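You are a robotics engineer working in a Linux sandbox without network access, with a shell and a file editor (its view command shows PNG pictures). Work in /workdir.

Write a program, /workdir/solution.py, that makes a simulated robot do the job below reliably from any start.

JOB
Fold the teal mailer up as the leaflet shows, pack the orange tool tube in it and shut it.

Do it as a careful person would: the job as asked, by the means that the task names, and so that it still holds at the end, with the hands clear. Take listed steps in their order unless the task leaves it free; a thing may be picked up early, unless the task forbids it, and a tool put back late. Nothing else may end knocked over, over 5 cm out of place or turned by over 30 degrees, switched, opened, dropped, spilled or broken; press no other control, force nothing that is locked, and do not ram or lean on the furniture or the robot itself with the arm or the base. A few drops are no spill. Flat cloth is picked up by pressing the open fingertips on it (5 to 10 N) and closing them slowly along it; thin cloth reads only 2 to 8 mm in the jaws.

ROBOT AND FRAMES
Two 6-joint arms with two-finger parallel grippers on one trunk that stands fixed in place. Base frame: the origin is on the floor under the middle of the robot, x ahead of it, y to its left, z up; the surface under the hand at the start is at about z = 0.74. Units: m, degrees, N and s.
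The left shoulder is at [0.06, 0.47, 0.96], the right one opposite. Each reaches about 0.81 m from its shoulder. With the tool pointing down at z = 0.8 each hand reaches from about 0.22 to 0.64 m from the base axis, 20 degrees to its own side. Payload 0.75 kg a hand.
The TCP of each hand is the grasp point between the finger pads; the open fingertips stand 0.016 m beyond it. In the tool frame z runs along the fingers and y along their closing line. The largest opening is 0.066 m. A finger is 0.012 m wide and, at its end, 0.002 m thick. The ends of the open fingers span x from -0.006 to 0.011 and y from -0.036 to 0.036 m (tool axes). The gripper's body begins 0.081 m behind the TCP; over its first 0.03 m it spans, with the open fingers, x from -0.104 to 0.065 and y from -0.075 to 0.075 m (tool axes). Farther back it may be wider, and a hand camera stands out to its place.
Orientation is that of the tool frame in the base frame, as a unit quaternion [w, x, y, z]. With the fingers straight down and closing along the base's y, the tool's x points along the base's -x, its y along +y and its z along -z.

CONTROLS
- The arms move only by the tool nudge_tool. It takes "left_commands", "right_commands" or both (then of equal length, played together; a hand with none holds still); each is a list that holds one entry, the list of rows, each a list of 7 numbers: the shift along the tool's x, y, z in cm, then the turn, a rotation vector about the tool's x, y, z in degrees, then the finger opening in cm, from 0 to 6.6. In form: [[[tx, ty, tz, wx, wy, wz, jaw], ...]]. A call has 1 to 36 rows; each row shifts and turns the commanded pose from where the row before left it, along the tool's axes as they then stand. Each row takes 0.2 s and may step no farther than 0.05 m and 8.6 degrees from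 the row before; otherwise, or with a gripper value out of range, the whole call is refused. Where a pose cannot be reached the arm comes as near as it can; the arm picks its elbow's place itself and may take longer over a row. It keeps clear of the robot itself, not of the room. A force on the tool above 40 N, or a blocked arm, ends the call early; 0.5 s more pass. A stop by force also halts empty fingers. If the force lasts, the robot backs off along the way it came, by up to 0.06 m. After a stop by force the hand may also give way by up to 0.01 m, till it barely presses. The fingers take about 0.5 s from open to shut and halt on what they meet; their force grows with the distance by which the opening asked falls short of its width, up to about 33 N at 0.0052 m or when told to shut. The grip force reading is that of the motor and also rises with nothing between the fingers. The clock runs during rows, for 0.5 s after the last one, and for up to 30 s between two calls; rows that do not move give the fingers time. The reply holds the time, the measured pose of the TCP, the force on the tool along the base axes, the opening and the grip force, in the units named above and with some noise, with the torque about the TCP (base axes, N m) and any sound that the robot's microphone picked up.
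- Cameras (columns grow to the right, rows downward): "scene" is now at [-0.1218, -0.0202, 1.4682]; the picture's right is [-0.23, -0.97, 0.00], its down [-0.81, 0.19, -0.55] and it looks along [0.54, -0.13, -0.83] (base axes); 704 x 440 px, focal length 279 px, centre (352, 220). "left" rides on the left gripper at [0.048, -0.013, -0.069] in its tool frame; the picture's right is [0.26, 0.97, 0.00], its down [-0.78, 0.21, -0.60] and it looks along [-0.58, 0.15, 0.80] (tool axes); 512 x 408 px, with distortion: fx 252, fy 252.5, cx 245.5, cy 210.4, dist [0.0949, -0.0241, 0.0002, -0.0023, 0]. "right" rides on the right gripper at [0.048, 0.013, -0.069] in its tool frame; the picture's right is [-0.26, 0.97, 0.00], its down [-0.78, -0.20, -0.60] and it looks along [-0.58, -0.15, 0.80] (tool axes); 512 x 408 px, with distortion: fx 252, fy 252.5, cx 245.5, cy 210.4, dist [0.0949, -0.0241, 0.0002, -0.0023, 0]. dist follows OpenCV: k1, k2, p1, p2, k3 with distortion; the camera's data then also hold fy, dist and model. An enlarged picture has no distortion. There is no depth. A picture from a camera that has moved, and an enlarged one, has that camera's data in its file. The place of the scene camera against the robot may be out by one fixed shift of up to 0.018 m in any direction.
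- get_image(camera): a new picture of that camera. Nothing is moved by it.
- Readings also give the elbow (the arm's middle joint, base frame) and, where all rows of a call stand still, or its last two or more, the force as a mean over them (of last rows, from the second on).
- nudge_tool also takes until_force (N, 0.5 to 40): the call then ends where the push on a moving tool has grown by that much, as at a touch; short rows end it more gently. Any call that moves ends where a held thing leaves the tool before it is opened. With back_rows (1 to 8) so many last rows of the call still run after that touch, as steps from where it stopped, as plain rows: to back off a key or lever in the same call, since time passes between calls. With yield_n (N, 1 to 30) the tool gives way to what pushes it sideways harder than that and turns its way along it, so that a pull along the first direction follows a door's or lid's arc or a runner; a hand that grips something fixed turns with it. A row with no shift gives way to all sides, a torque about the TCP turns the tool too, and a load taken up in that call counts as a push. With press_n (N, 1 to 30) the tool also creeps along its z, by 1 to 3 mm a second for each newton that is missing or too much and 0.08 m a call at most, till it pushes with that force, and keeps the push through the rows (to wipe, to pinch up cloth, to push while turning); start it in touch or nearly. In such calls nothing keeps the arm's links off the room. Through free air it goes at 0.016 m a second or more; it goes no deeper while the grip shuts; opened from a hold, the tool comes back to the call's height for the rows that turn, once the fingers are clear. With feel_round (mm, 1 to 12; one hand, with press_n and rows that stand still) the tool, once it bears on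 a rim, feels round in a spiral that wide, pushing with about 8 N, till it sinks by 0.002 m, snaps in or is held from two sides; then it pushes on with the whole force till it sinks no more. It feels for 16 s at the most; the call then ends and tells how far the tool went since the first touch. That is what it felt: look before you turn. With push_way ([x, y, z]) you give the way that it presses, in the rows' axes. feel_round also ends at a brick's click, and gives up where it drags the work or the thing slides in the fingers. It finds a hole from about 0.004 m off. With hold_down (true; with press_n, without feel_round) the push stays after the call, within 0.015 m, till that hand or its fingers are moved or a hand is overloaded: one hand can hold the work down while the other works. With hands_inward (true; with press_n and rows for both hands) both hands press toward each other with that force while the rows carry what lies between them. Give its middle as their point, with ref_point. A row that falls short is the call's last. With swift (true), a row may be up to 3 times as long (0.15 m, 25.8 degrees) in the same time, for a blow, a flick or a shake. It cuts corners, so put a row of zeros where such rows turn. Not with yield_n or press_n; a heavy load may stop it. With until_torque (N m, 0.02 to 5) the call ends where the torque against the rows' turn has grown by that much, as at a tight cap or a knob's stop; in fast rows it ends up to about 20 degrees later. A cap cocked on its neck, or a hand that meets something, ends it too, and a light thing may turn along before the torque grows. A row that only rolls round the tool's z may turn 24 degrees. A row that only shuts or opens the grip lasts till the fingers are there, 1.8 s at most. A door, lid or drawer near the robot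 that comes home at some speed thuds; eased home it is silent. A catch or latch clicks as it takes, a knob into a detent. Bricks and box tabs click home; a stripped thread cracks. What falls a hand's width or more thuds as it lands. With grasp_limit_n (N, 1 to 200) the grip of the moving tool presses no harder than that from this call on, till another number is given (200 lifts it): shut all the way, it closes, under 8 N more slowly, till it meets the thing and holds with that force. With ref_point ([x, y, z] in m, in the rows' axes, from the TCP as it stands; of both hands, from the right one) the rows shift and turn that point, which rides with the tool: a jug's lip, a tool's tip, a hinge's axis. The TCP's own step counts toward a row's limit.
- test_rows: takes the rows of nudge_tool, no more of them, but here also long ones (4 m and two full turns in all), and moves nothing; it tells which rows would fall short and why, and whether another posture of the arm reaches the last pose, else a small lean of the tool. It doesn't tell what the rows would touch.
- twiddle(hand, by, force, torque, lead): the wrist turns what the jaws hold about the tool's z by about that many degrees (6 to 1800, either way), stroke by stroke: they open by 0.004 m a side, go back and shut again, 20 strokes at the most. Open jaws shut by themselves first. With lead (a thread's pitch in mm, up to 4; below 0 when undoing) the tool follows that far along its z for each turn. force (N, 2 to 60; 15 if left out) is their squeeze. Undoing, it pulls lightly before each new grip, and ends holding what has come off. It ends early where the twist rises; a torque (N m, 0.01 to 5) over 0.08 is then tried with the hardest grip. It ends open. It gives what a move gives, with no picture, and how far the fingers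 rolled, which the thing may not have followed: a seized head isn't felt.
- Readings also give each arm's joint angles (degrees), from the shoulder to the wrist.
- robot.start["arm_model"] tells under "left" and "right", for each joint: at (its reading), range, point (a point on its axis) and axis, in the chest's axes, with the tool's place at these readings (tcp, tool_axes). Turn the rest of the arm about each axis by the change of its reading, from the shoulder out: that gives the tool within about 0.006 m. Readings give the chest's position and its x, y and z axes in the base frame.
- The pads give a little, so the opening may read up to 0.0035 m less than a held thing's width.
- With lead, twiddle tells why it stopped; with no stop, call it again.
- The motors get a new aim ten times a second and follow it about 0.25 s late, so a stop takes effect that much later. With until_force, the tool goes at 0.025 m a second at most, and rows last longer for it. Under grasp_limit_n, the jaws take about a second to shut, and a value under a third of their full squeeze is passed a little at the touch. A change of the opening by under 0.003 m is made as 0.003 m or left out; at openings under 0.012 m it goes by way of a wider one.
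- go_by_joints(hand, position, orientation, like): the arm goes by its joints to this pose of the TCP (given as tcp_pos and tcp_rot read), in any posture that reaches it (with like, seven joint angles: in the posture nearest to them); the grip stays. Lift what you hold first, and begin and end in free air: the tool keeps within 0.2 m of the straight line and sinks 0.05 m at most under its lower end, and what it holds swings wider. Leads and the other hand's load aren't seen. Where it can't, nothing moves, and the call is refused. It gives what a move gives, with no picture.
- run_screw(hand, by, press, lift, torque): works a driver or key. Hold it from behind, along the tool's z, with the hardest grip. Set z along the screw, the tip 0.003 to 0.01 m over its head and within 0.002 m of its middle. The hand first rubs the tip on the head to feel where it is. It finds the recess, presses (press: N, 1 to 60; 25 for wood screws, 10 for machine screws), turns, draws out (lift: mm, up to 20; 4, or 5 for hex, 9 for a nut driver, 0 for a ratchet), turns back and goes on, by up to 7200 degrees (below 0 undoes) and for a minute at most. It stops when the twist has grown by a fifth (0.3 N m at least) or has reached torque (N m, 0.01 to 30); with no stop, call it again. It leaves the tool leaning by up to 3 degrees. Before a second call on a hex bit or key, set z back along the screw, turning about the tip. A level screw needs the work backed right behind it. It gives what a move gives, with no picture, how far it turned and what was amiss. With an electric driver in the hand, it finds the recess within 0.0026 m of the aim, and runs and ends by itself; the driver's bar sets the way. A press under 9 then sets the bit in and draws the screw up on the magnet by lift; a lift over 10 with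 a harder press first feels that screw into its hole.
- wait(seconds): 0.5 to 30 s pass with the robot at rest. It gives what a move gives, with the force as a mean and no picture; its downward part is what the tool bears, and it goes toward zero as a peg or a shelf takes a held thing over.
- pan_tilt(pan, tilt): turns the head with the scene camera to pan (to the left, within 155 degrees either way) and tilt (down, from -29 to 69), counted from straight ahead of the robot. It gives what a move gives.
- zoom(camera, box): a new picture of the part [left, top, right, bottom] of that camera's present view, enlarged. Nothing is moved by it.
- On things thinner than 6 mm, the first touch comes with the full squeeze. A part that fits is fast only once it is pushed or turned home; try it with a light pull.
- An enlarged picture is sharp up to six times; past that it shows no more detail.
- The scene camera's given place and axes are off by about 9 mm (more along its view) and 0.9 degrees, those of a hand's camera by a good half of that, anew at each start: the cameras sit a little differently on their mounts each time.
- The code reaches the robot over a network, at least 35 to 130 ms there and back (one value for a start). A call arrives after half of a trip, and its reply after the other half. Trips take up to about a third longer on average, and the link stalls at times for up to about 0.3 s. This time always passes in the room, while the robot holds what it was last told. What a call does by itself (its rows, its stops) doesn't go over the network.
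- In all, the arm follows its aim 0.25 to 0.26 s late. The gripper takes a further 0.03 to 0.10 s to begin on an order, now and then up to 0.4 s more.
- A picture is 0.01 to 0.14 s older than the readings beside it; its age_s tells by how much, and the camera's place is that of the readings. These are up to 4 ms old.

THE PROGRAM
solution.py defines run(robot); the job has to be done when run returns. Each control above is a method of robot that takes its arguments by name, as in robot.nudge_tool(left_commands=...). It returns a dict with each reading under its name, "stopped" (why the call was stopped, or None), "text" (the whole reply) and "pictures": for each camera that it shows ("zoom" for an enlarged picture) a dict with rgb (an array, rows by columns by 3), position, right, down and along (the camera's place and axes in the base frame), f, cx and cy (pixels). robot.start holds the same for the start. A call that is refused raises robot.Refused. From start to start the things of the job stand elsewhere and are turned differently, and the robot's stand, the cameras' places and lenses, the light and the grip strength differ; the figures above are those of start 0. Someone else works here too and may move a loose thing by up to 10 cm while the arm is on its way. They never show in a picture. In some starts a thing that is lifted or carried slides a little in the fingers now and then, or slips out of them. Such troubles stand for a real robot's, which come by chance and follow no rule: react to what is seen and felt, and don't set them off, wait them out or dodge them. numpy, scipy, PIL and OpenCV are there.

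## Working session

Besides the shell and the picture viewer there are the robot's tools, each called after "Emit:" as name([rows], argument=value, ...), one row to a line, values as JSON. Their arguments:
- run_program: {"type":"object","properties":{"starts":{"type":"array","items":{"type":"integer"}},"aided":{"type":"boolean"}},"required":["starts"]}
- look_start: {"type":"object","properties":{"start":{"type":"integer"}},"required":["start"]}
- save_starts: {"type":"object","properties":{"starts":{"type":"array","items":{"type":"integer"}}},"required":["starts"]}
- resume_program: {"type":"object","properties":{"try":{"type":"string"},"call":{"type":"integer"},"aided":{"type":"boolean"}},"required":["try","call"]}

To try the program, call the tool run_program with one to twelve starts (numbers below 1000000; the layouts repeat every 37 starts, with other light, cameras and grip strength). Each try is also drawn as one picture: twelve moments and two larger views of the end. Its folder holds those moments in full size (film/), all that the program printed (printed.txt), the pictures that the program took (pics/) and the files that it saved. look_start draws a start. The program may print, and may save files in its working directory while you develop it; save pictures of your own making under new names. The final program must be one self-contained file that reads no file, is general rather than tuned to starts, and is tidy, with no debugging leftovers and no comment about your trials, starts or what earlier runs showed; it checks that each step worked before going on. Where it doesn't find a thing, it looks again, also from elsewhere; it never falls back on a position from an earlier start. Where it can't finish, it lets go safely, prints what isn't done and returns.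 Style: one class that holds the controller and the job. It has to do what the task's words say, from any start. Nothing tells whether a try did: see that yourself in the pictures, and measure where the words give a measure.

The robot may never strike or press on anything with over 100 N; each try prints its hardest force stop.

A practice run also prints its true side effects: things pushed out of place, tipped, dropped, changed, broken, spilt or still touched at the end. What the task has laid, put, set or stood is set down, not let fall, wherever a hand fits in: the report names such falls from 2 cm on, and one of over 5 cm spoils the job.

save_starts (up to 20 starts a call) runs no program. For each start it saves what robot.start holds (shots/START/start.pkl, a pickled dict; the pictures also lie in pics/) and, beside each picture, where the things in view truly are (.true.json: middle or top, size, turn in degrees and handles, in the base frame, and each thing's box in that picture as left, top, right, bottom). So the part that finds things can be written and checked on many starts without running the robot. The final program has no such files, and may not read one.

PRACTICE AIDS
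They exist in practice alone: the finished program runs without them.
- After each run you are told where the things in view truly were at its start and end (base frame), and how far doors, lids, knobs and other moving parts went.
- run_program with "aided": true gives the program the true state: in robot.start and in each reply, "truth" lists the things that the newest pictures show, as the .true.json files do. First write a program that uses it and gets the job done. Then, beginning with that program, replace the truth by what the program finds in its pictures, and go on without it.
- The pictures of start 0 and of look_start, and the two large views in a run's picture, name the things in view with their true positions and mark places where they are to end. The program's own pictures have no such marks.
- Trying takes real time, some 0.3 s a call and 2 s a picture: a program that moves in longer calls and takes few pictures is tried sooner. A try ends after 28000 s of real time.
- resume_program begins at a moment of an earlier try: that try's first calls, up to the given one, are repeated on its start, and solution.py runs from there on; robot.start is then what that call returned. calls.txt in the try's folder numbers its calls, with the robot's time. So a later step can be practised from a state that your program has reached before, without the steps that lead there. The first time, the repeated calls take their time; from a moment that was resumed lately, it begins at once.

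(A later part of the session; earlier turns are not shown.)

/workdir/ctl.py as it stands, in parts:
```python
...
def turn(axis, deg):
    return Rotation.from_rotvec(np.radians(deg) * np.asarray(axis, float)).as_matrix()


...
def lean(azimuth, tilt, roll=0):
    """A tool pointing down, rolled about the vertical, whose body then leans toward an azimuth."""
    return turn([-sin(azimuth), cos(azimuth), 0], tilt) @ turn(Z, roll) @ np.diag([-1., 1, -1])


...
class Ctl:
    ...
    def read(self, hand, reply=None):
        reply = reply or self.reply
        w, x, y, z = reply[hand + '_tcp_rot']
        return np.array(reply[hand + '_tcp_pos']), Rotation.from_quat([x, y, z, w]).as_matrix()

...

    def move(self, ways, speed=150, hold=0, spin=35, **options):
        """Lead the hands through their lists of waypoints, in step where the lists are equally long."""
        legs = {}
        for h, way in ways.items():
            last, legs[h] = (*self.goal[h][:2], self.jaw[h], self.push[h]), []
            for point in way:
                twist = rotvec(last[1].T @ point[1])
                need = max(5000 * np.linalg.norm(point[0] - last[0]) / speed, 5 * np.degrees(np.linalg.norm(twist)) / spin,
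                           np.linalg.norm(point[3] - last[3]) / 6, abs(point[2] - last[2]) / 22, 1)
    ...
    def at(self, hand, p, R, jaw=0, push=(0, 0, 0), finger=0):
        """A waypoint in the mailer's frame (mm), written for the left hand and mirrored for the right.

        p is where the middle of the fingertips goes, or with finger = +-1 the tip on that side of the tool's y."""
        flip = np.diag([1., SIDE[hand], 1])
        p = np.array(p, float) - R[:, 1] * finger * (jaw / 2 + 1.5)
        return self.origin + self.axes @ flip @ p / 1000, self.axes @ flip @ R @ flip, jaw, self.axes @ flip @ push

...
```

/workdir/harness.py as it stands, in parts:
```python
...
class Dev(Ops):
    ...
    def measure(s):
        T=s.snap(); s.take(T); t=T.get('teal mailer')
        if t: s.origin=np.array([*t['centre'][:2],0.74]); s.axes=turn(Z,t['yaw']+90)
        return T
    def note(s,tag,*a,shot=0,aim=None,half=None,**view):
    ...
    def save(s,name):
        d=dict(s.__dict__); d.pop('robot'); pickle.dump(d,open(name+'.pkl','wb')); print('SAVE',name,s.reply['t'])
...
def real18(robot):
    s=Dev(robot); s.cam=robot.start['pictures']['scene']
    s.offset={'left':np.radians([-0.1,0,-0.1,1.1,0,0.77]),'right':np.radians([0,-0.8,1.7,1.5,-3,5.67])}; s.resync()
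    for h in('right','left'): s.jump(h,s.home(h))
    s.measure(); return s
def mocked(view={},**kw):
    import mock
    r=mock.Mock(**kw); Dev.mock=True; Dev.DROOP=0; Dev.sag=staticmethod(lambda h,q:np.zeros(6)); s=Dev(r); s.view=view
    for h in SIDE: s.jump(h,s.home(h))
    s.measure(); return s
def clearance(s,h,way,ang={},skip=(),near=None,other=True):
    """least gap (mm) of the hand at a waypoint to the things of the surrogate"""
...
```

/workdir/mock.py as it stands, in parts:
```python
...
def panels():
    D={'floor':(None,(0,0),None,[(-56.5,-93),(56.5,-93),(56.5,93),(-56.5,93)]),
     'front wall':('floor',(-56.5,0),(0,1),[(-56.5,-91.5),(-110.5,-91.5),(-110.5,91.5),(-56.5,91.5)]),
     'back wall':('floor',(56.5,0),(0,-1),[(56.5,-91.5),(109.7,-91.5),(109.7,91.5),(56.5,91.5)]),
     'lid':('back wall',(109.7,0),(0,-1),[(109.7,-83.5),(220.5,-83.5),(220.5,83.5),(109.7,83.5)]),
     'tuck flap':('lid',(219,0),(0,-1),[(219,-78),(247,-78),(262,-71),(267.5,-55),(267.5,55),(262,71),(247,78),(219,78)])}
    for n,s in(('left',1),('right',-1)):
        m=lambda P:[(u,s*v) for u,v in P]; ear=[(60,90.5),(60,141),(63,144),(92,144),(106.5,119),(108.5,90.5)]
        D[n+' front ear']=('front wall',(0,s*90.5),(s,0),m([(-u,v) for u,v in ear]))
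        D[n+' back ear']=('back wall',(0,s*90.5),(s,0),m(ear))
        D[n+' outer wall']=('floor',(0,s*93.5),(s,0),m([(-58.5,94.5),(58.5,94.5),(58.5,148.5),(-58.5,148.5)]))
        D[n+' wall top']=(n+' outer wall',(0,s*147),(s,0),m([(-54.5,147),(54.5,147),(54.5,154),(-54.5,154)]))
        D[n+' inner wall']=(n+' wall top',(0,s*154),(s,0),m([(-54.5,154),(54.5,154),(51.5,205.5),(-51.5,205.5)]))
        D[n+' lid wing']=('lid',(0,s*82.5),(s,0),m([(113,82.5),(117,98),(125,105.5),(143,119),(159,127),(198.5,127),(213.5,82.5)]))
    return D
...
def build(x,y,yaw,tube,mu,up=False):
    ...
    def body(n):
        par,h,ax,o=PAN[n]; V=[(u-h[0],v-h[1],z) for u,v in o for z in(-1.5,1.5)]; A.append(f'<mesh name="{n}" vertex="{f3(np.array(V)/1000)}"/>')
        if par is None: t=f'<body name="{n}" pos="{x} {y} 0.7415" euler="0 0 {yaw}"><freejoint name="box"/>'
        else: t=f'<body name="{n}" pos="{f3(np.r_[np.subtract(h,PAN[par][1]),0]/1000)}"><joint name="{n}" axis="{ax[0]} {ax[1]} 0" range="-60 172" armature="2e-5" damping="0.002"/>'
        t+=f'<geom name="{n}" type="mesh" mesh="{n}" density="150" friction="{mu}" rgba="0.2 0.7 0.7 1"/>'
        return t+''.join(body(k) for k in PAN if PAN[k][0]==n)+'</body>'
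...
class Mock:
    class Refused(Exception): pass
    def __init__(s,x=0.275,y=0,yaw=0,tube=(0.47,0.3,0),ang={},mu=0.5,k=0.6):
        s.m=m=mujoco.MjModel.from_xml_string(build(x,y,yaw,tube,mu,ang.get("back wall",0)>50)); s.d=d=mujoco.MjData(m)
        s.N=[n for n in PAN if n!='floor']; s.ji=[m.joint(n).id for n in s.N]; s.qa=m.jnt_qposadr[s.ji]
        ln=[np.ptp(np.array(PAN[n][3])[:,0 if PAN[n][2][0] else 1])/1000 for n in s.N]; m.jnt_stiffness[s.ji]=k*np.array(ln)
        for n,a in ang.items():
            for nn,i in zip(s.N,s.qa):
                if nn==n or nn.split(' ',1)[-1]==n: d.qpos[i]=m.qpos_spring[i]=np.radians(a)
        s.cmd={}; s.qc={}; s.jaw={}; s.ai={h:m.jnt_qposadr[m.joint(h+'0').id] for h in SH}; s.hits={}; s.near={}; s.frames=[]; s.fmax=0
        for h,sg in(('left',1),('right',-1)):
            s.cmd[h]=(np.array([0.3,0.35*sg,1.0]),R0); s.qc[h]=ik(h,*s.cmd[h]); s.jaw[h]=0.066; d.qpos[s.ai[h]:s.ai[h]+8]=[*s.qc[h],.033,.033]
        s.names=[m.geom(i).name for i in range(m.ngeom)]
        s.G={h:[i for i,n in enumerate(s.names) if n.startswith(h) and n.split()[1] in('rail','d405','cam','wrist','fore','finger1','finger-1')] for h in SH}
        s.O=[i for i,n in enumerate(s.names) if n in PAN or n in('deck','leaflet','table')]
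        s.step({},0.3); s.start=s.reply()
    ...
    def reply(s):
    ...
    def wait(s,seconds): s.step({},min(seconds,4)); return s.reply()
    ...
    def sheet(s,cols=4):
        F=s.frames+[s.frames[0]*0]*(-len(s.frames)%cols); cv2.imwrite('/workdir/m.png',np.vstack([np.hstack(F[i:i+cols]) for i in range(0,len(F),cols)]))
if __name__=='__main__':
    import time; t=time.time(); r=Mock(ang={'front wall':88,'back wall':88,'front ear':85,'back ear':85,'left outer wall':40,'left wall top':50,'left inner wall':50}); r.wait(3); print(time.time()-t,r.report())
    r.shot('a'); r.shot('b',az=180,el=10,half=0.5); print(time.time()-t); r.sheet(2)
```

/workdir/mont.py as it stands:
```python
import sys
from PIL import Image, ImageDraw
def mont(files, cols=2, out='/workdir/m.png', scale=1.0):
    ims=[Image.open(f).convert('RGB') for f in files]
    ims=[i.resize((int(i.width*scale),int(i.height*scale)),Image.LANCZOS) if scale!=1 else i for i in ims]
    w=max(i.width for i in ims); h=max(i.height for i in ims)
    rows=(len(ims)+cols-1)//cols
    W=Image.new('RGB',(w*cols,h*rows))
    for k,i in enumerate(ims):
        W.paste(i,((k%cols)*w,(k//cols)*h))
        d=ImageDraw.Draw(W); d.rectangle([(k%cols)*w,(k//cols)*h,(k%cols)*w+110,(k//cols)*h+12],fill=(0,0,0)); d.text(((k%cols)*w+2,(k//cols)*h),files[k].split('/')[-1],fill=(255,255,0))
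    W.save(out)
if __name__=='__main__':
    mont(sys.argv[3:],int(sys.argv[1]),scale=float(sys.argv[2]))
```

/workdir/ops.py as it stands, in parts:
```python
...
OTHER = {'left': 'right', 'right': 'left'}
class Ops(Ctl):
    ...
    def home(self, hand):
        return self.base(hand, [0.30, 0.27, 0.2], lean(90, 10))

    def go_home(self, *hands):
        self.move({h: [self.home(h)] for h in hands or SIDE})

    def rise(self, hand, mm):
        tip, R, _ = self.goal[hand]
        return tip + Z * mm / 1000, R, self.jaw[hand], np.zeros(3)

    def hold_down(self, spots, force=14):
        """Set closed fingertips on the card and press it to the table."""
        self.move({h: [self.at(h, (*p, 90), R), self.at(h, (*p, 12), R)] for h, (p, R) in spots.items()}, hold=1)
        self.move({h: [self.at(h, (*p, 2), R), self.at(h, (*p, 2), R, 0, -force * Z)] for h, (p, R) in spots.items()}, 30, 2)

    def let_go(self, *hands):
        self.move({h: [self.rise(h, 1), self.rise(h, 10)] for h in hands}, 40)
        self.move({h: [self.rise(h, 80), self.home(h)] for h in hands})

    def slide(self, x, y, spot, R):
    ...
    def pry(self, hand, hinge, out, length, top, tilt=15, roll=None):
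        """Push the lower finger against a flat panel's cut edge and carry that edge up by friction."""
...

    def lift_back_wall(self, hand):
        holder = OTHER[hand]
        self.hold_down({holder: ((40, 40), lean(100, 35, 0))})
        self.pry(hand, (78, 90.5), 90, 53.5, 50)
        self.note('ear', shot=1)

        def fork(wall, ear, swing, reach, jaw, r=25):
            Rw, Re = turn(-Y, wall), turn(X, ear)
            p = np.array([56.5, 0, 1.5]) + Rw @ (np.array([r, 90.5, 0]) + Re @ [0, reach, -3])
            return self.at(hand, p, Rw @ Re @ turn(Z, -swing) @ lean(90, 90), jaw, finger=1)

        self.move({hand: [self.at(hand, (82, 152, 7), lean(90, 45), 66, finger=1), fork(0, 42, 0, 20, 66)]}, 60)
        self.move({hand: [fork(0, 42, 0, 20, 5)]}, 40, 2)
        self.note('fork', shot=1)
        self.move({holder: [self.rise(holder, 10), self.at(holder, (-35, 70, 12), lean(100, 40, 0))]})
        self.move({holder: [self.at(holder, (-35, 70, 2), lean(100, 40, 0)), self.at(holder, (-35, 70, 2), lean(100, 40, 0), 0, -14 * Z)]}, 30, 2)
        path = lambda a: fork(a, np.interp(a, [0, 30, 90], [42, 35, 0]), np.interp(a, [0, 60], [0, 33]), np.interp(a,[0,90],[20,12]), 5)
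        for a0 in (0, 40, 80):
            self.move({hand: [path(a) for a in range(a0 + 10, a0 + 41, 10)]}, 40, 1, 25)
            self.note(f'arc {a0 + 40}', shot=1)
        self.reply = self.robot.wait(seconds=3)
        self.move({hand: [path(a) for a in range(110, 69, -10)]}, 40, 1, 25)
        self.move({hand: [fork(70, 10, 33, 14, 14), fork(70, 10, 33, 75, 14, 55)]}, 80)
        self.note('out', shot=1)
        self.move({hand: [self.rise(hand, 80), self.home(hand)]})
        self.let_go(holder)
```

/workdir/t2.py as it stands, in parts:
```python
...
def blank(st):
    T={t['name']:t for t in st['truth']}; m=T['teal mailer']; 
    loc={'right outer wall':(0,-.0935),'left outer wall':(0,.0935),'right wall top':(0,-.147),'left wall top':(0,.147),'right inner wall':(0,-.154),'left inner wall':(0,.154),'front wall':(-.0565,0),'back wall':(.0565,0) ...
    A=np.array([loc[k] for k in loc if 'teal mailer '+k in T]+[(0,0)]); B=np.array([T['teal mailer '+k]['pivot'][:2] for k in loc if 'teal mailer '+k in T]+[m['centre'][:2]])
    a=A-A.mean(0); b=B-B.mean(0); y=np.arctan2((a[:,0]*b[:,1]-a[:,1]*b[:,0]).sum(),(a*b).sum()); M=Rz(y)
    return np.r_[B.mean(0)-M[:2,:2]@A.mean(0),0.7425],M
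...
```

```bash
cd /workdir; cat > m1.py <<'E'
from harness import *
s=mocked(dict(az=150,el=25,half=0.27),x=0.275)
def fork(wall, ear, swing, reach, jaw, r, roll):
    Rw, Re = turn(-Y, wall), turn(X, ear)
    p = np.array([56.5, 0, 1.5]) + Rw @ (np.array([r, 90.5, 0]) + Re @ [0, reach, 0])
    return s.at('left', p, Rw @ Re @ turn(Z, -swing) @ lean(90, 90,roll), jaw)
for roll in(0,180):
  for a in(0,30,60,90,120,135,147):
    o=[]
    for e in((45,) if a==0 else (-30,-15,0,20,35)):
      res=[]
      for sw in range(0,71,5):
        for r in(30,38):
            c=clearance(s,'left',fork(a,e,sw,14,5,r,roll),{'back wall':a,'left back ear':e},('back wall','left back ear','left outer wall','floor'),near=np.radians([-35,35,120,-90,45,0]))
            res.append((c[0],sw,r,c[1].replace('left ',''),None if c[2] is None else c[2][3:]))
      res.sort(key=lambda r:-r[0]); o.append(f'e{e}:'+','.join(map(str,res[0])))
    print(roll,a,*o,sep='  ')
E
time python3 m1.py
```

```text
0  0  e45:19,0,30,rail|table,[-91  35  46]
0  30  e-30:-99,0,30,reach,None  e-15:-34,55,30,rail|table,[-60  99  75]  e0:-15,55,38,rail|table,[-57  90  64]  e20:7,50,30,rail|table,[-56  73  51]  e35:32,35,38,rail|table,[-65  51  48]
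0  60  e-30:20,45,38,cam|table,[-59  85 108]  e-15:23,40,38,rail|table,[-68  73 107]  e0:26,40,38,d405|lid wing,[-74  59 102]  e20:40,30,38,d405|lid wing,[-104   44  114]  e35:40,20,38,,[-144   39  137]
0  90  e-30:35,35,38,d405|lid wing,[-67  63 137]  e-15:29,30,38,cam|inner wall,[-88  57 148]  e0:32,35,38,d405|lid wing,[-107   44  152]  e20:26,40,38,rail|deck,[ 38 -31 -17]  e35:18,45,38,rail|deck,[  2 -20  -1]
0  120  e-30:31,35,30,d405|lid wing,[-90  37 175]  e-15:29,35,38,rail|deck,[-123   40 -164]  e0:9,30,38,rail|deck,[-146   57 -151]  e20:-16,40,30,rail|deck,[ -6 -61  32]  e35:-24,55,30,rail|deck,[-42 -46  40]
0  135  e-30:35,30,38,rail|inner wall,[-114   35 -154]  e-15:11,30,38,rail|inner wall,[-141   50 -136]  e0:-3,35,38,rail|inner wall,[-167   64 -130]  e20:-21,70,30,rail|deck,[-64 -45  75]  e35:-36,70,30,finger1|lid wing,[-69 -51  62]
0  147  e-30:17,20,38,rail|table,[-119   44 -136]  e-15:-7,25,38,rail|table,[-147   60 -120]  e0:-27,30,38,rail|table,[-167   79 -118]  e20:-53,70,38,wrist|deck,[-65 -60  72]  e35:-54,60,30,d405|deck,[-56 -75  48]
180  0  e45:19,0,30,rail|table,[ -93   35 -132]
180  30  e-30:-99,0,30,reach,None  e-15:-35,55,38,rail|table,[ -59   99 -104]  e0:-9,70,38,rail|table,[ -47  102 -124]  e20:2,35,38,rail|table,[ -73   62 -113]  e35:26,30,38,cam|lid wing,[ -74   46 -123]
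180  60  e-30:4,55,38,d405|table,[-50  83 -77]  e-15:5,50,38,cam|lid wing,[-58  71 -81]  e0:3,40,38,cam|lid wing,[-74  59 -76]  e20:15,30,38,d405|table,[-105   44  -64]  e35:23,30,30,d405|deck,[-125   30  -60]
180  90  e-30:19,40,38,cam|lid wing,[-63  59 -46]  e-15:10,35,38,d405|table,[-84  52 -36]  e0:10,35,38,d405|table,[-107   45  -26]  e20:5,40,30,cam|lid wing,[-144   34  -14]  e35:-10,55,38,cam|lid wing,[-174    5   -5]
180  120  e-30:24,35,30,cam|lid wing,[-90  37  -4]  e-15:16,35,38,cam|lid wing,[-122   41   17]  e0:3,40,38,cam|lid wing,[-156   45   31]  e20:-15,45,30,rail|deck,[170  55  34]  e35:-24,55,30,rail|deck,[139  48  38]
180  135  e-30:30,30,38,cam|lid wing,[-112   36   26]  e-15:12,35,38,rail|inner wall,[-148   46   47]  e0:-2,50,30,rail|deck,[ -10  -49 -121]  e20:-23,70,30,wrist|deck,[ -62  -45 -108]  e35:-41,70,30,wrist|deck,[ -67  -51 -121]
180  147  e-30:21,30,38,rail|table,[-137   37   55]  e-15:1,45,38,rail|inner wall,[  -3  -50 -105]  e0:-27,35,38,wrist|deck,[-174   76   63]  e20:-46,45,38,d405|table,[ -26  -87 -130]  e35:-53,60,38,d405|table,[ -56  -76 -134]
real	0m2.029s
user	0m2.034s
sys	0m0.091s
```

```bash
cd /workdir; python3 - <<'E'
t=open('ops.py').read()
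i=t.index('    def lift_back_wall')
t=t[:i]+'''    def lift_back_wall(self, hand):
        holder = OTHER[hand]
        self.hold_down({holder: ((40, 40), lean(100, 35, 0))})
        self.pry(hand, (78, 90.5), 90, 53.5, 55)
        self.note('ear', shot=1)
        self.save('a')
        self.arc(hand)

    def arc(self, hand):
        holder = OTHER[hand]
        def fork(wall, jaw=0, reach=16, r=None, lower=0):
            ear = np.interp(wall, [0, 30, 60, 115], [42, 35, 20, -28])
            swing = np.interp(wall, [0, 30, 60], [0, 28, 32])
            Rw, Re = turn(-Y, wall), turn(X, ear)
            p = np.array([56.5, 0, 1.5]) + Rw @ (np.array([r or 31, 90.5, 0]) + Re @ [0, reach, -2.2 - lower])
            return self.at(hand, p, Rw @ Re @ turn(Z, -swing) @ lean(90, 90, 180), jaw, finger=-1)

        self.move({hand: [self.at(hand, (82, 130, 60), lean(90, 25, -90), 66), self.at(hand, (87, 130, 70), lean(90, 45, -180), 66)],
                   holder: [self.rise(holder, 10), self.at(holder, (-10, 65, 12), lean(90, 40, 0))]}, spin=42)
        self.move({hand: [self.at(hand, (87, 152, 7), lean(90, 45, 180), 66, finger=-1), fork(0, 66)],
                   holder: [self.at(holder, (-10, 65, 2), lean(90, 40, 0)), self.at(holder, (-10, 65, 2), lean(90, 40, 0), 0, -14 * Z)]}, 60)
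        self.move({hand: [fork(0, 12)]}, 40, 1)
        self.move({hand: [fork(0)]}, 40, 4, grasp_limit_n=8)
        self.note('fork', 1000 * self.reply[hand + '_grip_width'], shot=1)
        for a0, a1 in ((0, 30), (30, 60), (60, 90), (90, 115)):
            self.move({hand: [fork(a) for a in np.linspace(a0, a1, 4)[1:]]}, 40, 1, 25)
            self.note(f'arc {a1}', shot=1)
        self.save('b')
        self.move({holder: [self.rise(holder, 4), self.at(holder, (-10, 190, 40), lean(90, 40, 0))]})
        self.note('free', shot=1)
        self.move({hand: [fork(a) for a in (125, 135, 147)]}, 40, 1, 25)
        self.reply = self.robot.wait(seconds=5)
        self.note('147', shot=1)
        self.move({hand: [fork(a) for a in range(140, 89, -10)]}, 40, 1, 25)
        self.move({hand: [fork(90, 14), fork(90, 14, 75, 55)]}, 80)
        self.note('out', shot=1)
        self.move({hand: [self.rise(hand, 80), self.at(hand, (20, 230, 170), lean(90, 25, -90)), self.home(hand)]})
        self.go_home(holder)
'''
open('ops.py','w').write(t)
E
cat > m1.py <<'E'
from harness import *
s=mocked(dict(az=150,el=25,half=0.27),x=0.275)
s.save=lambda n:0
try:
    s.lift_back_wall('left'); s.note('end',shot=1)
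finally: s.robot.sheet(); print(s.reply['t'])
E
time python3 m1.py
```

```text
pry 0.1 2.7 |  | M[1 1 0] 0 t0 lerr[-1  4  1] rerr[2 4 2] [floor|R f1 24.9N] [L f1|table 20.0N] [L back ear|L f1 6.4N]
top  | lbe=19 rwt=-1 | M[1 1 0] -0 t0 lerr[-1 -3  4] rerr[2 5 2] [floor|R f1 22.2N] [L back ear|L f1 5.1N]
ear  | lbe=19 rwt=-1 | M[1 1 0] -0 t0 rerr[2 5 2] [floor|R f1 21.0N]
17.000000000001457Traceback (most recent call last):
  File "/workdir/m1.py", line 5, in <module>
    s.lift_back_wall('left'); s.note('end',shot=1)
    ~~~~~~~~~~~~~~~~^^^^^^^^
  File "/workdir/ops.py", line 69, in lift_back_wall
    self.arc(hand)
    ~~~~~~~~^^^^^^
  File "/workdir/ops.py", line 80, in arc
    self.move({hand: [self.at(hand, (82, 130, 60), lean(90, 25, -90), 66), self.at(hand, (87, 130, 70), lean(90, 45, -180), 66)],
    ~~~~~~~~~^^^^^^^^^^^^^^^^^^^^^^^^^^^^^^^^^^^^^^^^^^^^^^^^^^^^^^^^^^^^^^^^^^^^^^^^^^^^^^^^^^^^^^^^^^^^^^^^^^^^^^^^^^^^^^^^^^^^
               holder: [self.rise(holder, 10), self.at(holder, (-10, 65, 12), lean(90, 40, 0))]}, spin=42)
               ^^^^^^^^^^^^^^^^^^^^^^^^^^^^^^^^^^^^^^^^^^^^^^^^^^^^^^^^^^^^^^^^^^^^^^^^^^^^^^^^^^^^^^^^^^^
  File "/workdir/ctl.py", line 181, in move
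    self.reply = self.robot.nudge_tool(**{h + '_commands': [r] for h, r in rows.items()}, **options)
                 ~~~~~~~~~~~~~~~~~~~~~^^^^^^^^^^^^^^^^^^^^^^^^^^^^^^^^^^^^^^^^^^^^^^^^^^^^^^^^^^^^^^
  File "/workdir/mock.py", line 111, in nudge_tool
    if np.linalg.norm(w[:3])>5 or np.linalg.norm(w[3:6])>8.6 and np.linalg.norm(w[3:5])>1e-6: raise s.Refused(f'row {w}')
                                                                                              ^^^^^^^^^^^^^^^^^^^^^^^^^^^
mock.Mock.Refused: row [-0.455 -0.934 -1.822  2.142 -2.359  8.571  6.6  ]

real	0m2.566s
user	0m2.575s
sys	0m0.094s
```

View /workdir/m.png

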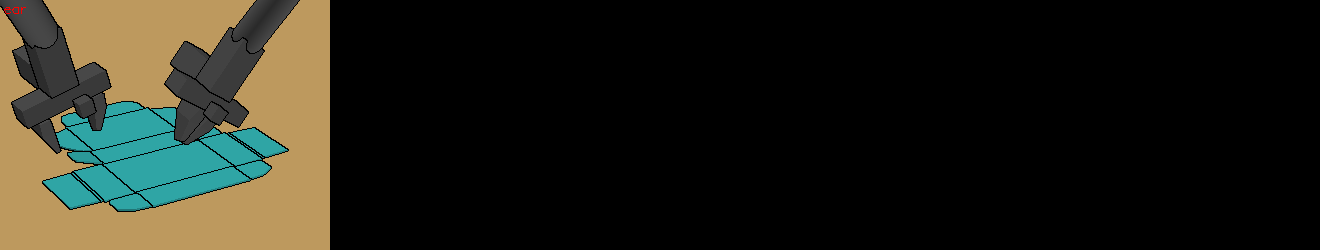

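```bash
cd /workdir; sed -i 's/}, spin=42)/})/' ops.py; sed -i 's/hold=0, spin=35/hold=0, spin=33/' ctl.py; time python3 m1.py 2>&1 | tail -22
```

```text
pry 0.1 2.7 |  | M[1 1 0] 0 t0 lerr[-1  4  1] rerr[2 4 2] [floor|R f1 24.9N] [L f1|table 20.0N] [L back ear|L f1 6.4N]
top  | lbe=19 rwt=-1 | M[1 1 0] -0 t0 lerr[-1 -3  4] rerr[2 5 2] [floor|R f1 22.2N] [L back ear|L f1 5.1N]
ear  | lbe=19 rwt=-1 | M[1 1 0] -0 t0 rerr[2 5 2] [floor|R f1 21.0N]
17.000000000001457
Traceback (most recent call last):
  File "/workdir/m1.py", line 5, in <module>
    s.lift_back_wall('left'); s.note('end',shot=1)
    ~~~~~~~~~~~~~~~~^^^^^^^^
  File "/workdir/ops.py", line 69, in lift_back_wall
    self.arc(hand)
    ~~~~~~~~^^^^^^
  File "/workdir/ops.py", line 80, in arc
    self.move({hand: [self.at(hand, (82, 130, 60), lean(90, 25, -90), 66), self.at(hand, (87, 130, 70), lean(90, 45, -180), 66)],
    ~~~~~~~~~^^^^^^^^^^^^^^^^^^^^^^^^^^^^^^^^^^^^^^^^^^^^^^^^^^^^^^^^^^^^^^^^^^^^^^^^^^^^^^^^^^^^^^^^^^^^^^^^^^^^^^^^^^^^^^^^^^^^
  File "/workdir/ctl.py", line 173, in move
    q = self.solve(h, tip, R, self.goal[h][2])
  File "/workdir/ctl.py", line 112, in solve
    raise Trouble(f'the {hand} hand cannot reach {tip.round(3)}')
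ctl.Trouble: the left hand cannot reach [0.361 0.13  0.807]
real	0m2.554s
user	0m2.543s
sys	0m0.130s
```

View /workdir/m.png

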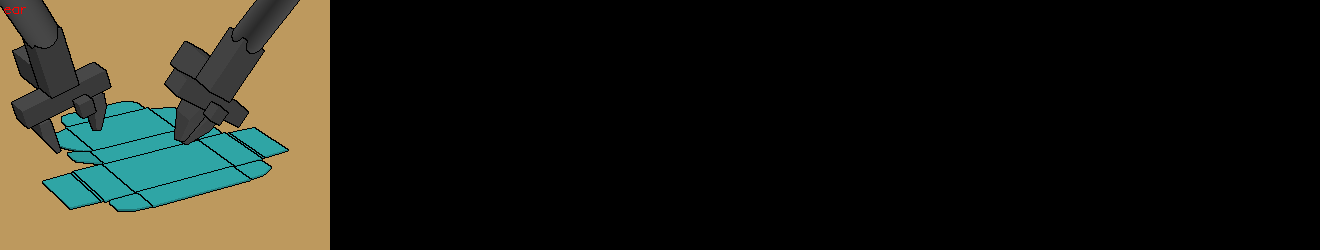

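```bash
cd /workdir; sed -i 's/lean(90, 25, -90), 66), self.at(hand, (87, 130, 70), lean(90, 45, -180), 66)/lean(90, 30, 90), 66), self.at(hand, (87, 130, 70), lean(90, 45, 180), 66)/; s/lean(90, 25, -90)), self.home/lean(90, 25, 90)), self.home/' ops.py; time python3 m1.py 2>&1 | tail -22
```

```text
pry 0.1 2.7 |  | M[1 1 0] 0 t0 lerr[-1  4  1] rerr[2 4 2] [floor|R f1 24.9N] [L f1|table 20.0N] [L back ear|L f1 6.4N]
top  | lbe=19 rwt=-1 | M[1 1 0] -0 t0 lerr[-1 -3  4] rerr[2 5 2] [floor|R f1 22.2N] [L back ear|L f1 5.1N]
ear  | lbe=19 rwt=-1 | M[1 1 0] -0 t0 rerr[2 5 2] [floor|R f1 21.0N]
fork 2.5 | fw=1 lbe=38 rbe=1 riw=-1 row=1 rwt=-1 | M[-1 -2  0] -0 t0 rerr[1 2 2] [floor|R f1 12.6N] [L back ear|L f-1 15.0N] [L back ear|L f1 15.5N]
arc 30  | bw=29 lbe=32 l=-6 riw=-1 row=1 rwt=-1 | M[0 0 0] 0 t0 rerr[3 3 2] [floor|R f1 13.9N] [L back ear|L f1 29.1N] [L back ear|L f-1 34.4N]
arc 60  | bw=58 fw=1 lbe=18 l=-4 riw=-1 row=1 rwt=-1 | M[ 2 -1  0] 0 t0 lerr[2 3 2] rerr[4 3 2] [floor|R f1 19.5N] [L back ear|L f1 29.5N] [L back ear|L f-1 32.5N]
arc 90  | bw=75 lbe=8 lfe=-1 low=-2 l=-12 rfe=1 riw=-1 rlw=-17 row=2 rwt=-1 | M[ 0 -4  1] 1 t1 lerr[2 4 7] rerr[5 1 2] [floor|R f1 32.2N] [L back ear|L f1 38.7N] [L back ear|L f-1 40.3N] [L d405|table 92.7N] [R d405|R wing 1.1N] NEAR [R d405|R wing -0] [L d405|table -0]
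arc 115  | bw=113 fw=1 lbe=-32 liw=-1 low=1 lwt=-1 l=-22 riw=-1 rlw=-47 row=1 rwt=-1 | M[ 0 -5  0] 1 t0 lerr[2 1 5] rerr[5 2 2] [L d405|table 32.8N] [floor|R f1 13.0N] [R d405|R wing 1.2N] [L back ear|L f1 27.8N] [L back ear|L f-1 26.7N] [R back ear|R outer 0.1N] NEAR [L d405|table -0] [R d405|R wing -0]
free  | bw=100 fw=3 lbe=-38 lfe=14 low=15 l=-8 rfe=-14 riw=-6 rlw=-17 row=-20 rwt=-8 | M[  1 -15  28] 4 t15 lerr[ 5 -4  9] [floor|R f1 6.6N] [R d405|R wing 3.7N] [L back ear|L f1 31.4N] [L back ear|L f-1 35.2N] [lid|R rail 2.5N] [R f1|R outer 16.4N] [R f1|R inner 0.6N] NEAR [R d405|R wing -0] [R rail|lid -0] [R rail|R wing 0] [L cam|L wing 1]
147  | bw=138 lbe=-22 lfe=3 llw=8 low=4 l=-2 rbe=-4 rfe=-1 riw=-1 rlw=-17 row=-3 rwt=-1 | M[-26  22   5] -17 t3 rerr[-1  0  4] [L back ear|L f1 39.4N] [L back ear|L f-1 40.4N] [R f1|R inner 0.6N] [deck|R front ear 0.5N] [floor|R back ear 12.1N] [L f1|L wing 6.8N] [floor|L back ear 9.1N] [back|L f-1 2.6N] [L cam|L wing 0.8N] [R back ear|R outer 1.0N] NEAR [L cam|L wing -0]
out  | bw=80 lbe=-1 llw=2 l=-11 rlw=-17 | M[-22  30   0] -11 t0 rerr[0 0 4] [floor|R back ear 1.4N] [back|L f-1 26.0N] [L f1|L wing 1.0N] [L back ear|L f1 38.7N] [L back ear|L f-1 40.5N] [back|L f1 8.7N] [L cam|L wing 0.8N] [L back ear|L outer 2.0N] [L d405|table 16.3N] NEAR [L cam|L wing -0] [L d405|table -0]
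end  | bw=80 lbe=-1 llw=2 l=-11 rlw=-17 | M[-22  30   0] -11 t0 lerr[ 1 -1  4] 
58.00000000002492
real	0m8.092s
user	0m8.244s
sys	0m0.032s
```

View /workdir/m.png

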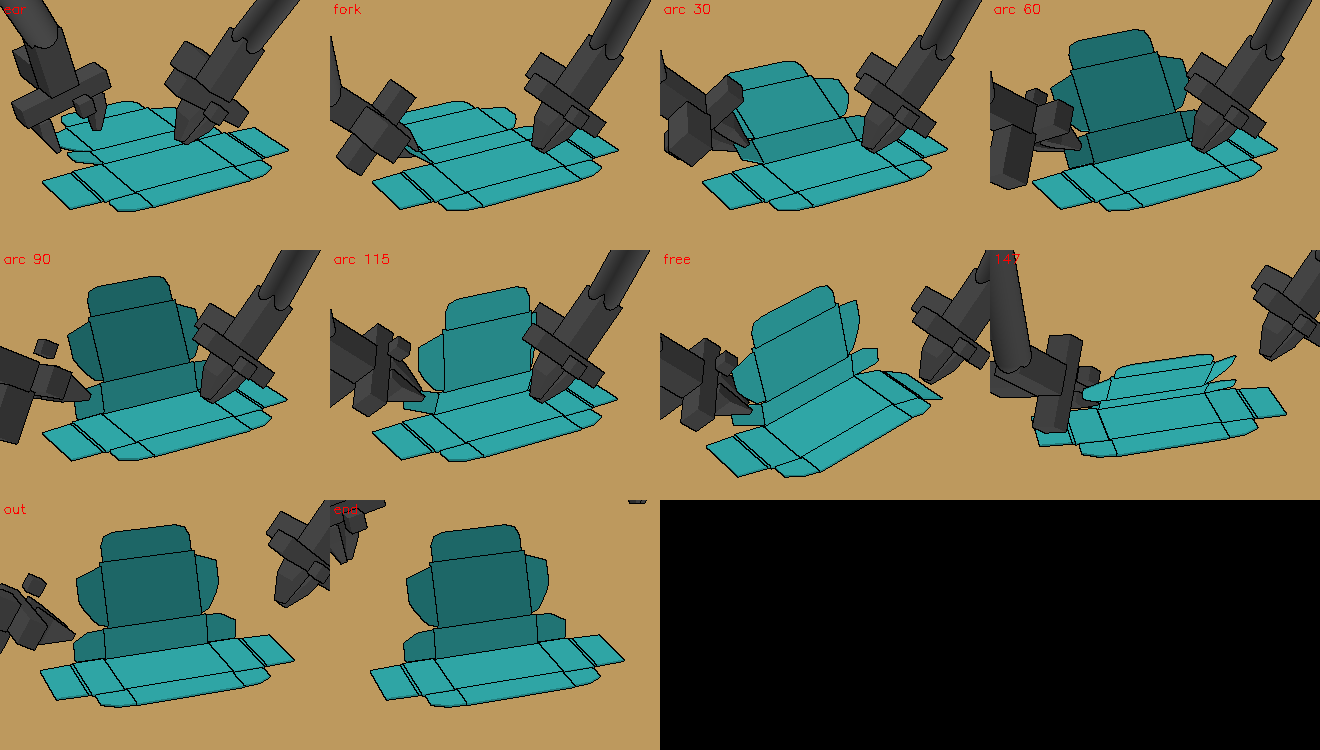

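```bash
cd /workdir; python3 - <<'E'
t=open('ops.py').read()
i=t.index('    def arc(')
t=t[:i]+'''    def arc(self, hand):
        holder = OTHER[hand]
        def fork(wall, jaw=0, reach=16, r=None, lower=0):
            ear = np.interp(wall, [0, 30, 60, 100], [42, 35, 15, -22])
            swing = np.interp(wall, [0, 30, 60], [0, 28, 34])
            Rw, Re = turn(-Y, wall), turn(X, ear)
            p = np.array([56.5, 0, 1.5]) + Rw @ (np.array([r or 31, 90.5, 0]) + Re @ [0, reach, -2.2 - lower])
            return self.at(hand, p, Rw @ Re @ turn(Z, -swing) @ lean(90, 90), jaw, finger=1)

        self.move({hand: [self.at(hand, (87, 160, 12), lean(90, 45), 66, finger=1)],
                   holder: [self.rise(holder, 10), self.at(holder, (-10, 65, 12), lean(90, 40, 0))]})
        self.move({hand: [self.at(hand, (87, 152, 7), lean(90, 45), 66, finger=1), fork(0, 66)],
                   holder: [self.at(holder, (-10, 65, 2), lean(90, 40, 0)), self.at(holder, (-10, 65, 2), lean(90, 40, 0), 0, -12 * Z)]}, 60)
        self.move({hand: [fork(0, 12)]}, 40, 1)
        self.move({hand: [fork(0)]}, 40, 4, grasp_limit_n=8)
        self.note('fork', 1000 * self.reply[hand + '_grip_width'], shot=1)
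        for a0, a1 in ((0, 30), (30, 60), (60, 90), (90, 106)):
            self.move({hand: [fork(a) for a in np.linspace(a0, a1, 4)[1:]]}, 40, 1, 25)
            self.note(f'arc {a1}', shot=1)
        self.reply = self.robot.wait(seconds=5)
        self.move({hand: [fork(a) for a in range(100, 59, -10)]}, 40, 1, 25)
        self.move({hand: [fork(60, 14), fork(60, 14, 75, 55)]}, 80)
        self.note('out', shot=1)
        self.move({hand: [self.rise(hand, 80), self.home(hand)]})
        self.let_go(holder)
        self.note('end', shot=1)
        self.save('b')
'''
open('ops.py','w').write(t)
E
python3 m1.py 2>&1 | tail -9 | cut -c1-250
cat > solution.py <<'E'
import sys; sys.path.insert(0,'/workdir')
from harness import *
def run(robot):
    s=real18(robot)
    s.slide(0.275,0,(10,125),lean(90,15)); s.note('slid',shot=1); s.measure(); s.save('s')
    s.lift_back_wall('left')
E
```

```text
fork 2.5 | fw=1 lbe=38 rbe=1 riw=-1 row=1 rwt=-1 | M[0 0 0] -0 t0 [floor|R f1 13.8N] [L back ear|L f1 17.4N] [L back ear|L f-1 17.4N]
arc 30  | bw=30 fw=1 lbe=33 l=-6 riw=-1 row=1 rwt=-1 | M[0 1 0] 0 t0 rerr[2 3 2] [floor|R f1 12.1N] [L back ear|L f1 27.5N] [L back ear|L f-1 24.6N]
arc 60  | bw=58 lbe=14 l=-4 riw=-1 row=1 rwt=-1 | M[2 0 0] -0 t0 lerr[3 5 1] rerr[4 3 2] [floor|R f1 13.2N] [L back ear|L f1 36.3N] [L back ear|L f-1 30.2N] NEAR [R d405|R wing 7]
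arc 90  | bw=88 lbe=-15 l=-26 rlw=-31 | M[ 2 -1  0] -0 t0 lerr[5 3 2] rerr[4 3 2] [floor|R f1 11.6N] [L back ear|L f1 41.8N] [L back ear|L f-1 37.7N] [R d405|R wing 1.2N] NEAR [R d405|R wing -0]
arc 106  | bw=105 lbe=-22 l=-2 rlw=-39 row=1 rwt=-1 | M[ 2 -1  0] -0 t0 lerr[4 3 2] rerr[4 3 2] [floor|R f1 18.8N] [R d405|R wing 3.8N] [L back ear|L f1 39.0N] [L back ear|L f-1 34.5N] [lid|R rail 1.2N] NEAR [R d405|R wing -0] [R rail|lid -0] [R rail
out  | bw=69 lbe=8 l=26 riw=-1 rlw=-39 row=1 rwt=-1 | M[ 2 -1  0] -0 t0 rerr[5 3 2] [floor|R f1 26.0N] [lid|R rail 4.2N] [R d405|R wing 12.3N] [L back ear|L f1 33.1N] [L back ear|L f-1 35.7N] [floor|R f-1 0.2N] [L back ear|L outer 0.2N] NEAR [R rail|
end  | bw=61 lbe=8 l=21 rlw=-12 | M[3 2 0] 3 t0 lerr[ 1 -1  3] [floor|R f1 19.0N] [R d405|R wing 1.2N] NEAR [R d405|R wing -0]
end  | bw=61 lbe=8 l=21 rlw=-12 | M[3 2 0] 3 t0 lerr[ 1 -1  3] 
48.10000000001282
```

Emit:
run_program(starts=[18], aided=true)

```text
start 18: the program ran to its end; ended at 68 s after 39 calls; force stops 0; side effects: none; picture: runs/024_start18/film.png
truly, at the start (base frame, m): teal mailer middle [0.322, -0.048, 0.741], turned -89.0 degrees; orange tool tube middle [0.538, 0.152, 0.753], turned -7.0 degrees; teal mailer inside top [0.326, -0.048, 0.743], turned -89.0 degrees; teal mailer right back ear middle [0.406, -0.161, 0.741], turned to 0.0 degrees (shut 90.0, open 0.0); teal mailer right wall top middle [0.325, -0.198, 0.741], turned to 0.0 degrees (shut 90.0, open 0.0); teal mailer right outer wall middle [0.325, -0.168, 0.741], turned to -0.0 degrees (shut 90.0, open 0.0); teal mailer right inner wall middle [0.326, -0.228, 0.741], turned to 0.0 degrees (shut 90.0, open 0.0); teal mailer left wall top middle [0.319, 0.101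, 0.741], turned to 0.0 degrees (shut 90.0, open 0.0); teal mailer left inner wall middle [0.319, 0.131, 0.741], turned to 0.0 degrees (shut 90.0, open 0.0); teal mailer left outer wall middle [0.32, 0.072, 0.741], turned to -0.0 degrees (shut 90.0, open 0.0); teal mailer right lid wing middle [0.49, -0.146, 0.741], turned to 0.0 degrees (shut 90.0, open 0.0); teal mailer right front ear middle [0.243, -0.165, 0.741], turned to -0.0 degrees (shut 90.0, open 0.0); teal mailer left back ear middle [0.402, 0.068, 0.741], turned to 0.0 degrees (shut 90.0, open 0.0); teal mailer back wall middle [0.406, -0.047, 0.741], turned to -0.0 degrees (shut 90.0, open 0.0); teal mailer left front ear middle [0.238, 0.065, 0.741], turned to -0.0 degrees (shut 90.0, open 0.0); teal mailer lid middle [0.487, -0.045, 0.741], turned to -0.0 degrees (shut 90.0, open 0.0)
truly, at the end (base frame, m): teal mailer middle [0.283, -0.006, 0.741], turned -89.0 degrees; orange tool tube middle [0.538, 0.152, 0.753], turned -7.0 degrees; teal mailer inside top [0.287, -0.006, 0.743], turned -89.0 degrees; teal mailer right inner wall middle [0.285, -0.185, 0.743], turned to -0.0 degrees (shut 90.0, open 0.0); teal mailer left inner wall middle [0.281, 0.173, 0.742], turned to -0.0 degrees (shut 90.0, open 0.0); teal mailer right wall top middle [0.284, -0.156, 0.742], turned to 0.5 degrees (shut 90.0, open 0.0); teal mailer left wall top middle [0.282, 0.144, 0.742], turned to 0.5 degrees (shut 90.0, open 0.0); teal mailer left back ear middle [0.352, 0.108, 0.765], turned to 22.0 degrees (shut 90.0, open 0.0); teal mailer right lid wing middle [0.427, -0.106, 0.807], turned to -9.0 degrees (shut 90.0, open 0.0); teal mailer left lid wing middle [0.424, 0.097, 0.81], turned to 0.0 degrees (shut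 90.0, open 0.0); teal mailer right back ear middle [0.36, -0.12, 0.757], turned to 0.1 degrees (shut 90.0, open 0.0); teal mailer right outer wall middle [0.284, -0.126, 0.742], turned to 0.9 degrees (shut 90.0, open 0.0); teal mailer left outer wall middle [0.282, 0.114, 0.742], turned to 0.1 degrees (shut 90.0, open 0.0); red hose plug middle [0.385, -0.419, 0.747], turned 0.0 degrees; teal mailer right front ear middle [0.202, -0.121, 0.742], turned to 0.0 degrees (shut 90.0, open 0.0); teal mailer left front ear middle [0.2, 0.108, 0.742], turned to 0.0 degrees (shut 90.0, open 0.0)
truly, parts that move: teal mailer right back ear turns from 90 (shut) to 0 (open) degrees: 0 at the start, 0 to 0.1 on the way, 0.1 at the end; teal mailer right wall top turns from 90 (shut) to 0 (open) degrees: 0 at the start, 0 to 0.5 on the way, 0.5 at the end; teal mailer right outer wall turns from 90 (shut) to 0 (open) degrees: -0 at the start, -0.1 to 2.4 on the way, 0.9 at the end; teal mailer right inner wall turns from 90 (shut) to 0 (open) degrees: 0 at the start, 0 to 0 on the way, -0 at the end; teal mailer left wall top turns from 90 (shut) to 0 (open) degrees: 0 at the start, 0 to 0.5 on the way, 0.5 at the end; teal mailer left inner wall turns from 90 (shut) to 0 (open) degrees: 0 at the start, 0 to 0 on the way, -0 at the end; teal mailer left outer wall turns from 90 (shut) to 0 (open) degrees: -0 at the start, -0.1 to 0.1 on the way, 0.1 at the end; teal mailer right lid wing turns from 90 (shut) to 0 (open) degrees: 0 at the start, -20.8 to 0 on the way, -9 at the end
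slid  |  | M[ 8 -5  1] 1 t0 lerr[ 3 -3 -1]
SAVE s 15.7
pry 0.5 0.2 rerr[3 1 0]
top  rerr[3 0 0]
ear  | lbe=25 | M[1 0 0] -1 t0 rerr[3 0 0]
SAVE a 32.6
fork 2.5 | lbe=40 | M[ 0 -2  0] -1 t0
arc 30  | bw=10 lbe=42 row=1 | M[-2  0  2] 1 t1 lerr[ 1  2 -4]
arc 60  | bw=29 lbe=32 row=1 | M[-2  0  2] 1 t1 lerr[ 4  3 -5]
arc 90  | bw=64 lbe=9 rlw=-1 row=2 | M[ 0 -1  3] 0 t2 lerr[ 6  7 -5]
arc 106  | bw=78 lbe=1 rlw=-20 row=2 | M[-1  0  4] 0 t2 lerr[10  9 -5]
out  | bw=39 lbe=22 rlw=-9 row=1 | M[ 0 -1  0] 0 t0 lerr[ 1 -3 -4]
end  | lbe=22 rlw=-9 row=1 | M[ 0 -1  0] 0 t0
SAVE b 67.5
```

```bash
cd /workdir; python3 mont.py 3 0.62 $(ls runs/024_start18/pics/*zoom.png | tail -9)
```

```text
(no output)
```

View /workdir/m.png

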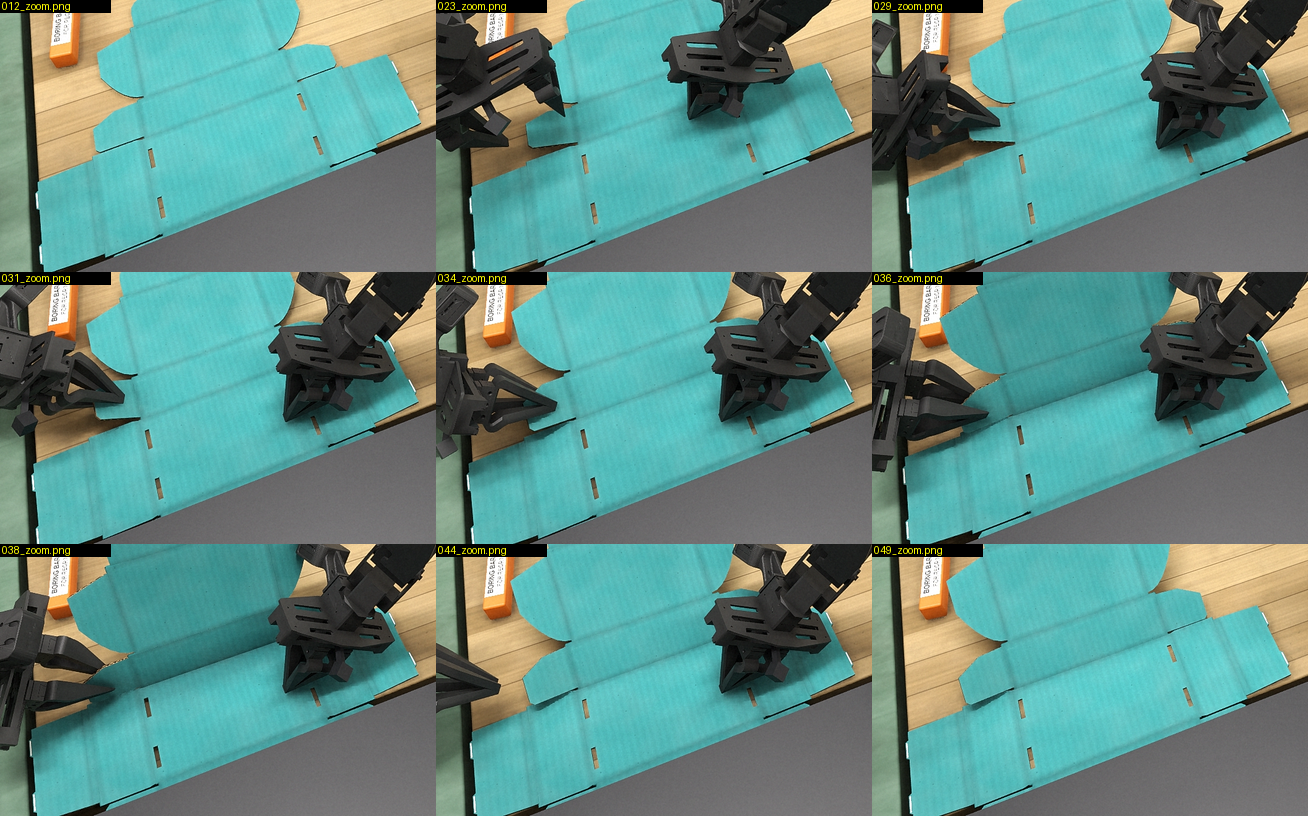

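```bash
cd /workdir
sed -i 's/range="-60 172"/range="-20 172"/; s/mu=0.5,k=0.6/mu=0.5,k=1.0/' mock.py
cat > m1.py <<'E'
from harness import *
s=mocked(dict(az=150,el=25,half=0.27),x=0.34,ang={'back wall':55})
for a in(50,60,75,90,120,147):
    res=[]
    for az in range(30,121,10):
      for tilt in range(10,81,7):
        for roll in range(-180,180,20):
            p=np.array([56.5,0,1.5])+turn(-Y,a)@[42,80,-6]
            c=clearance(s,'left',s.at('left',p,lean(az,tilt,roll)),{'back wall':a,'left back ear':60 if a<100 else 0},('back wall','left back ear'))
            if c[2] is not None and abs(c[2][[3,5]]).max()<168 and abs(c[2][4])>15: res.append((c[0],az,tilt,roll,c[1],c[2]))
    res.sort(key=lambda r:-r[0]); print(a,sum(r[0]>8 for r in res))
    for r in res[:6]: print('  ',*r)
E
time python3 m1.py
```

```text
50 12
   16 120 59 -100 finger1|lid [-40  39 117  29 -36  26]
   15 120 52 -120 finger1|left lid wing [-41  36 114  36 -26  39]
   15 120 52 60 finger-1|left lid wing [ -40   37  114 -142   26   38]
   13 120 52 -100 finger1|lid [-41  36 114  36 -25  18]
   13 120 52 80 finger-1|lid [ -40   37  114 -143   27   19]
   11 110 59 -100 finger1|lid [-36  40 113  50 -39   6]
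60 7
   12 120 66 -40 finger-1|lid [-40  41 119  26 -47 -30]
   10 110 66 -40 finger-1|lid [-35  42 115  45 -48 -48]
   10 120 59 -100 finger1|lid [-41  37 118  28 -36  27]
   9 110 59 -120 finger1|left lid wing [-36  39 115  49 -39  27]
   9 120 59 -180 rail|left inner wall [-41  38 118  28 -37 108]
   9 120 66 -60 finger1|left lid wing [-40  41 119  25 -47  -9]
75 9
   16 50 66 -100 rail|left lid wing [-27  62  63 -63  86  97]
   15 40 66 -160 cam|table [-28  69  49 -58  97 145]
   15 50 73 -100 cam|table [-26  66  60 -68  91  99]
   14 40 66 -140 finger-1|left lid wing [-28  69  48 -58  97 124]
   14 40 66 -120 finger-1|lid [-28  70  47 -58  97 104]
   14 50 66 -160 finger1|lid [-27  61  65 -63  86 158]
90 59
   24 50 66 -100 finger-1|lid [-27  60  67 -63  85  99]
   22 40 66 -120 finger-1|lid [-28  67  53 -58  95 106]
   22 40 66 -100 rail|table [-28  67  52 -59  96  85]
   20 40 59 140 finger1|left lid wing [ -29   62   59  -53   90 -153]
   20 40 66 -180 finger1|lid [-28  66  55 -58  95 167]
   19 40 59 -160 finger-1|lid [-29  62  58 -53  90 146]
120 401
   34 30 52 -100 finger-1|lid [-33  62  55 -45  92  77]
   34 30 52 80 finger1|lid [ -33   61   57  -44   92 -102]
   34 40 52 -80 finger-1|lid [-32  56  67 -49  83  66]
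   33 30 45 -100 finger-1|lid [-35  58  59 -40  87  76]
   33 30 45 80 finger1|lid [ -34   57   61  -40   86 -103]
   33 30 52 -80 rail|table [-33  62  54 -45  93  57]
147 857
   37 40 45 -100 finger-1|lid [-35  51  74 -45  75  86]
   37 50 45 -100 finger-1|lid [-34  47  83 -50  66  94]
   36 30 31 -100 finger-1|lid [-40  49  71 -30  73  72]
   36 30 31 80 finger1|lid [ -39   49   73  -30   72 -106]
   36 30 38 -100 finger-1|lid [-38  53  68 -36  78  76]
   36 30 38 80 finger1|lid [ -37   52   70  -36   77 -103]
real	0m9.450s
user	0m9.151s
sys	0m0.132s
```

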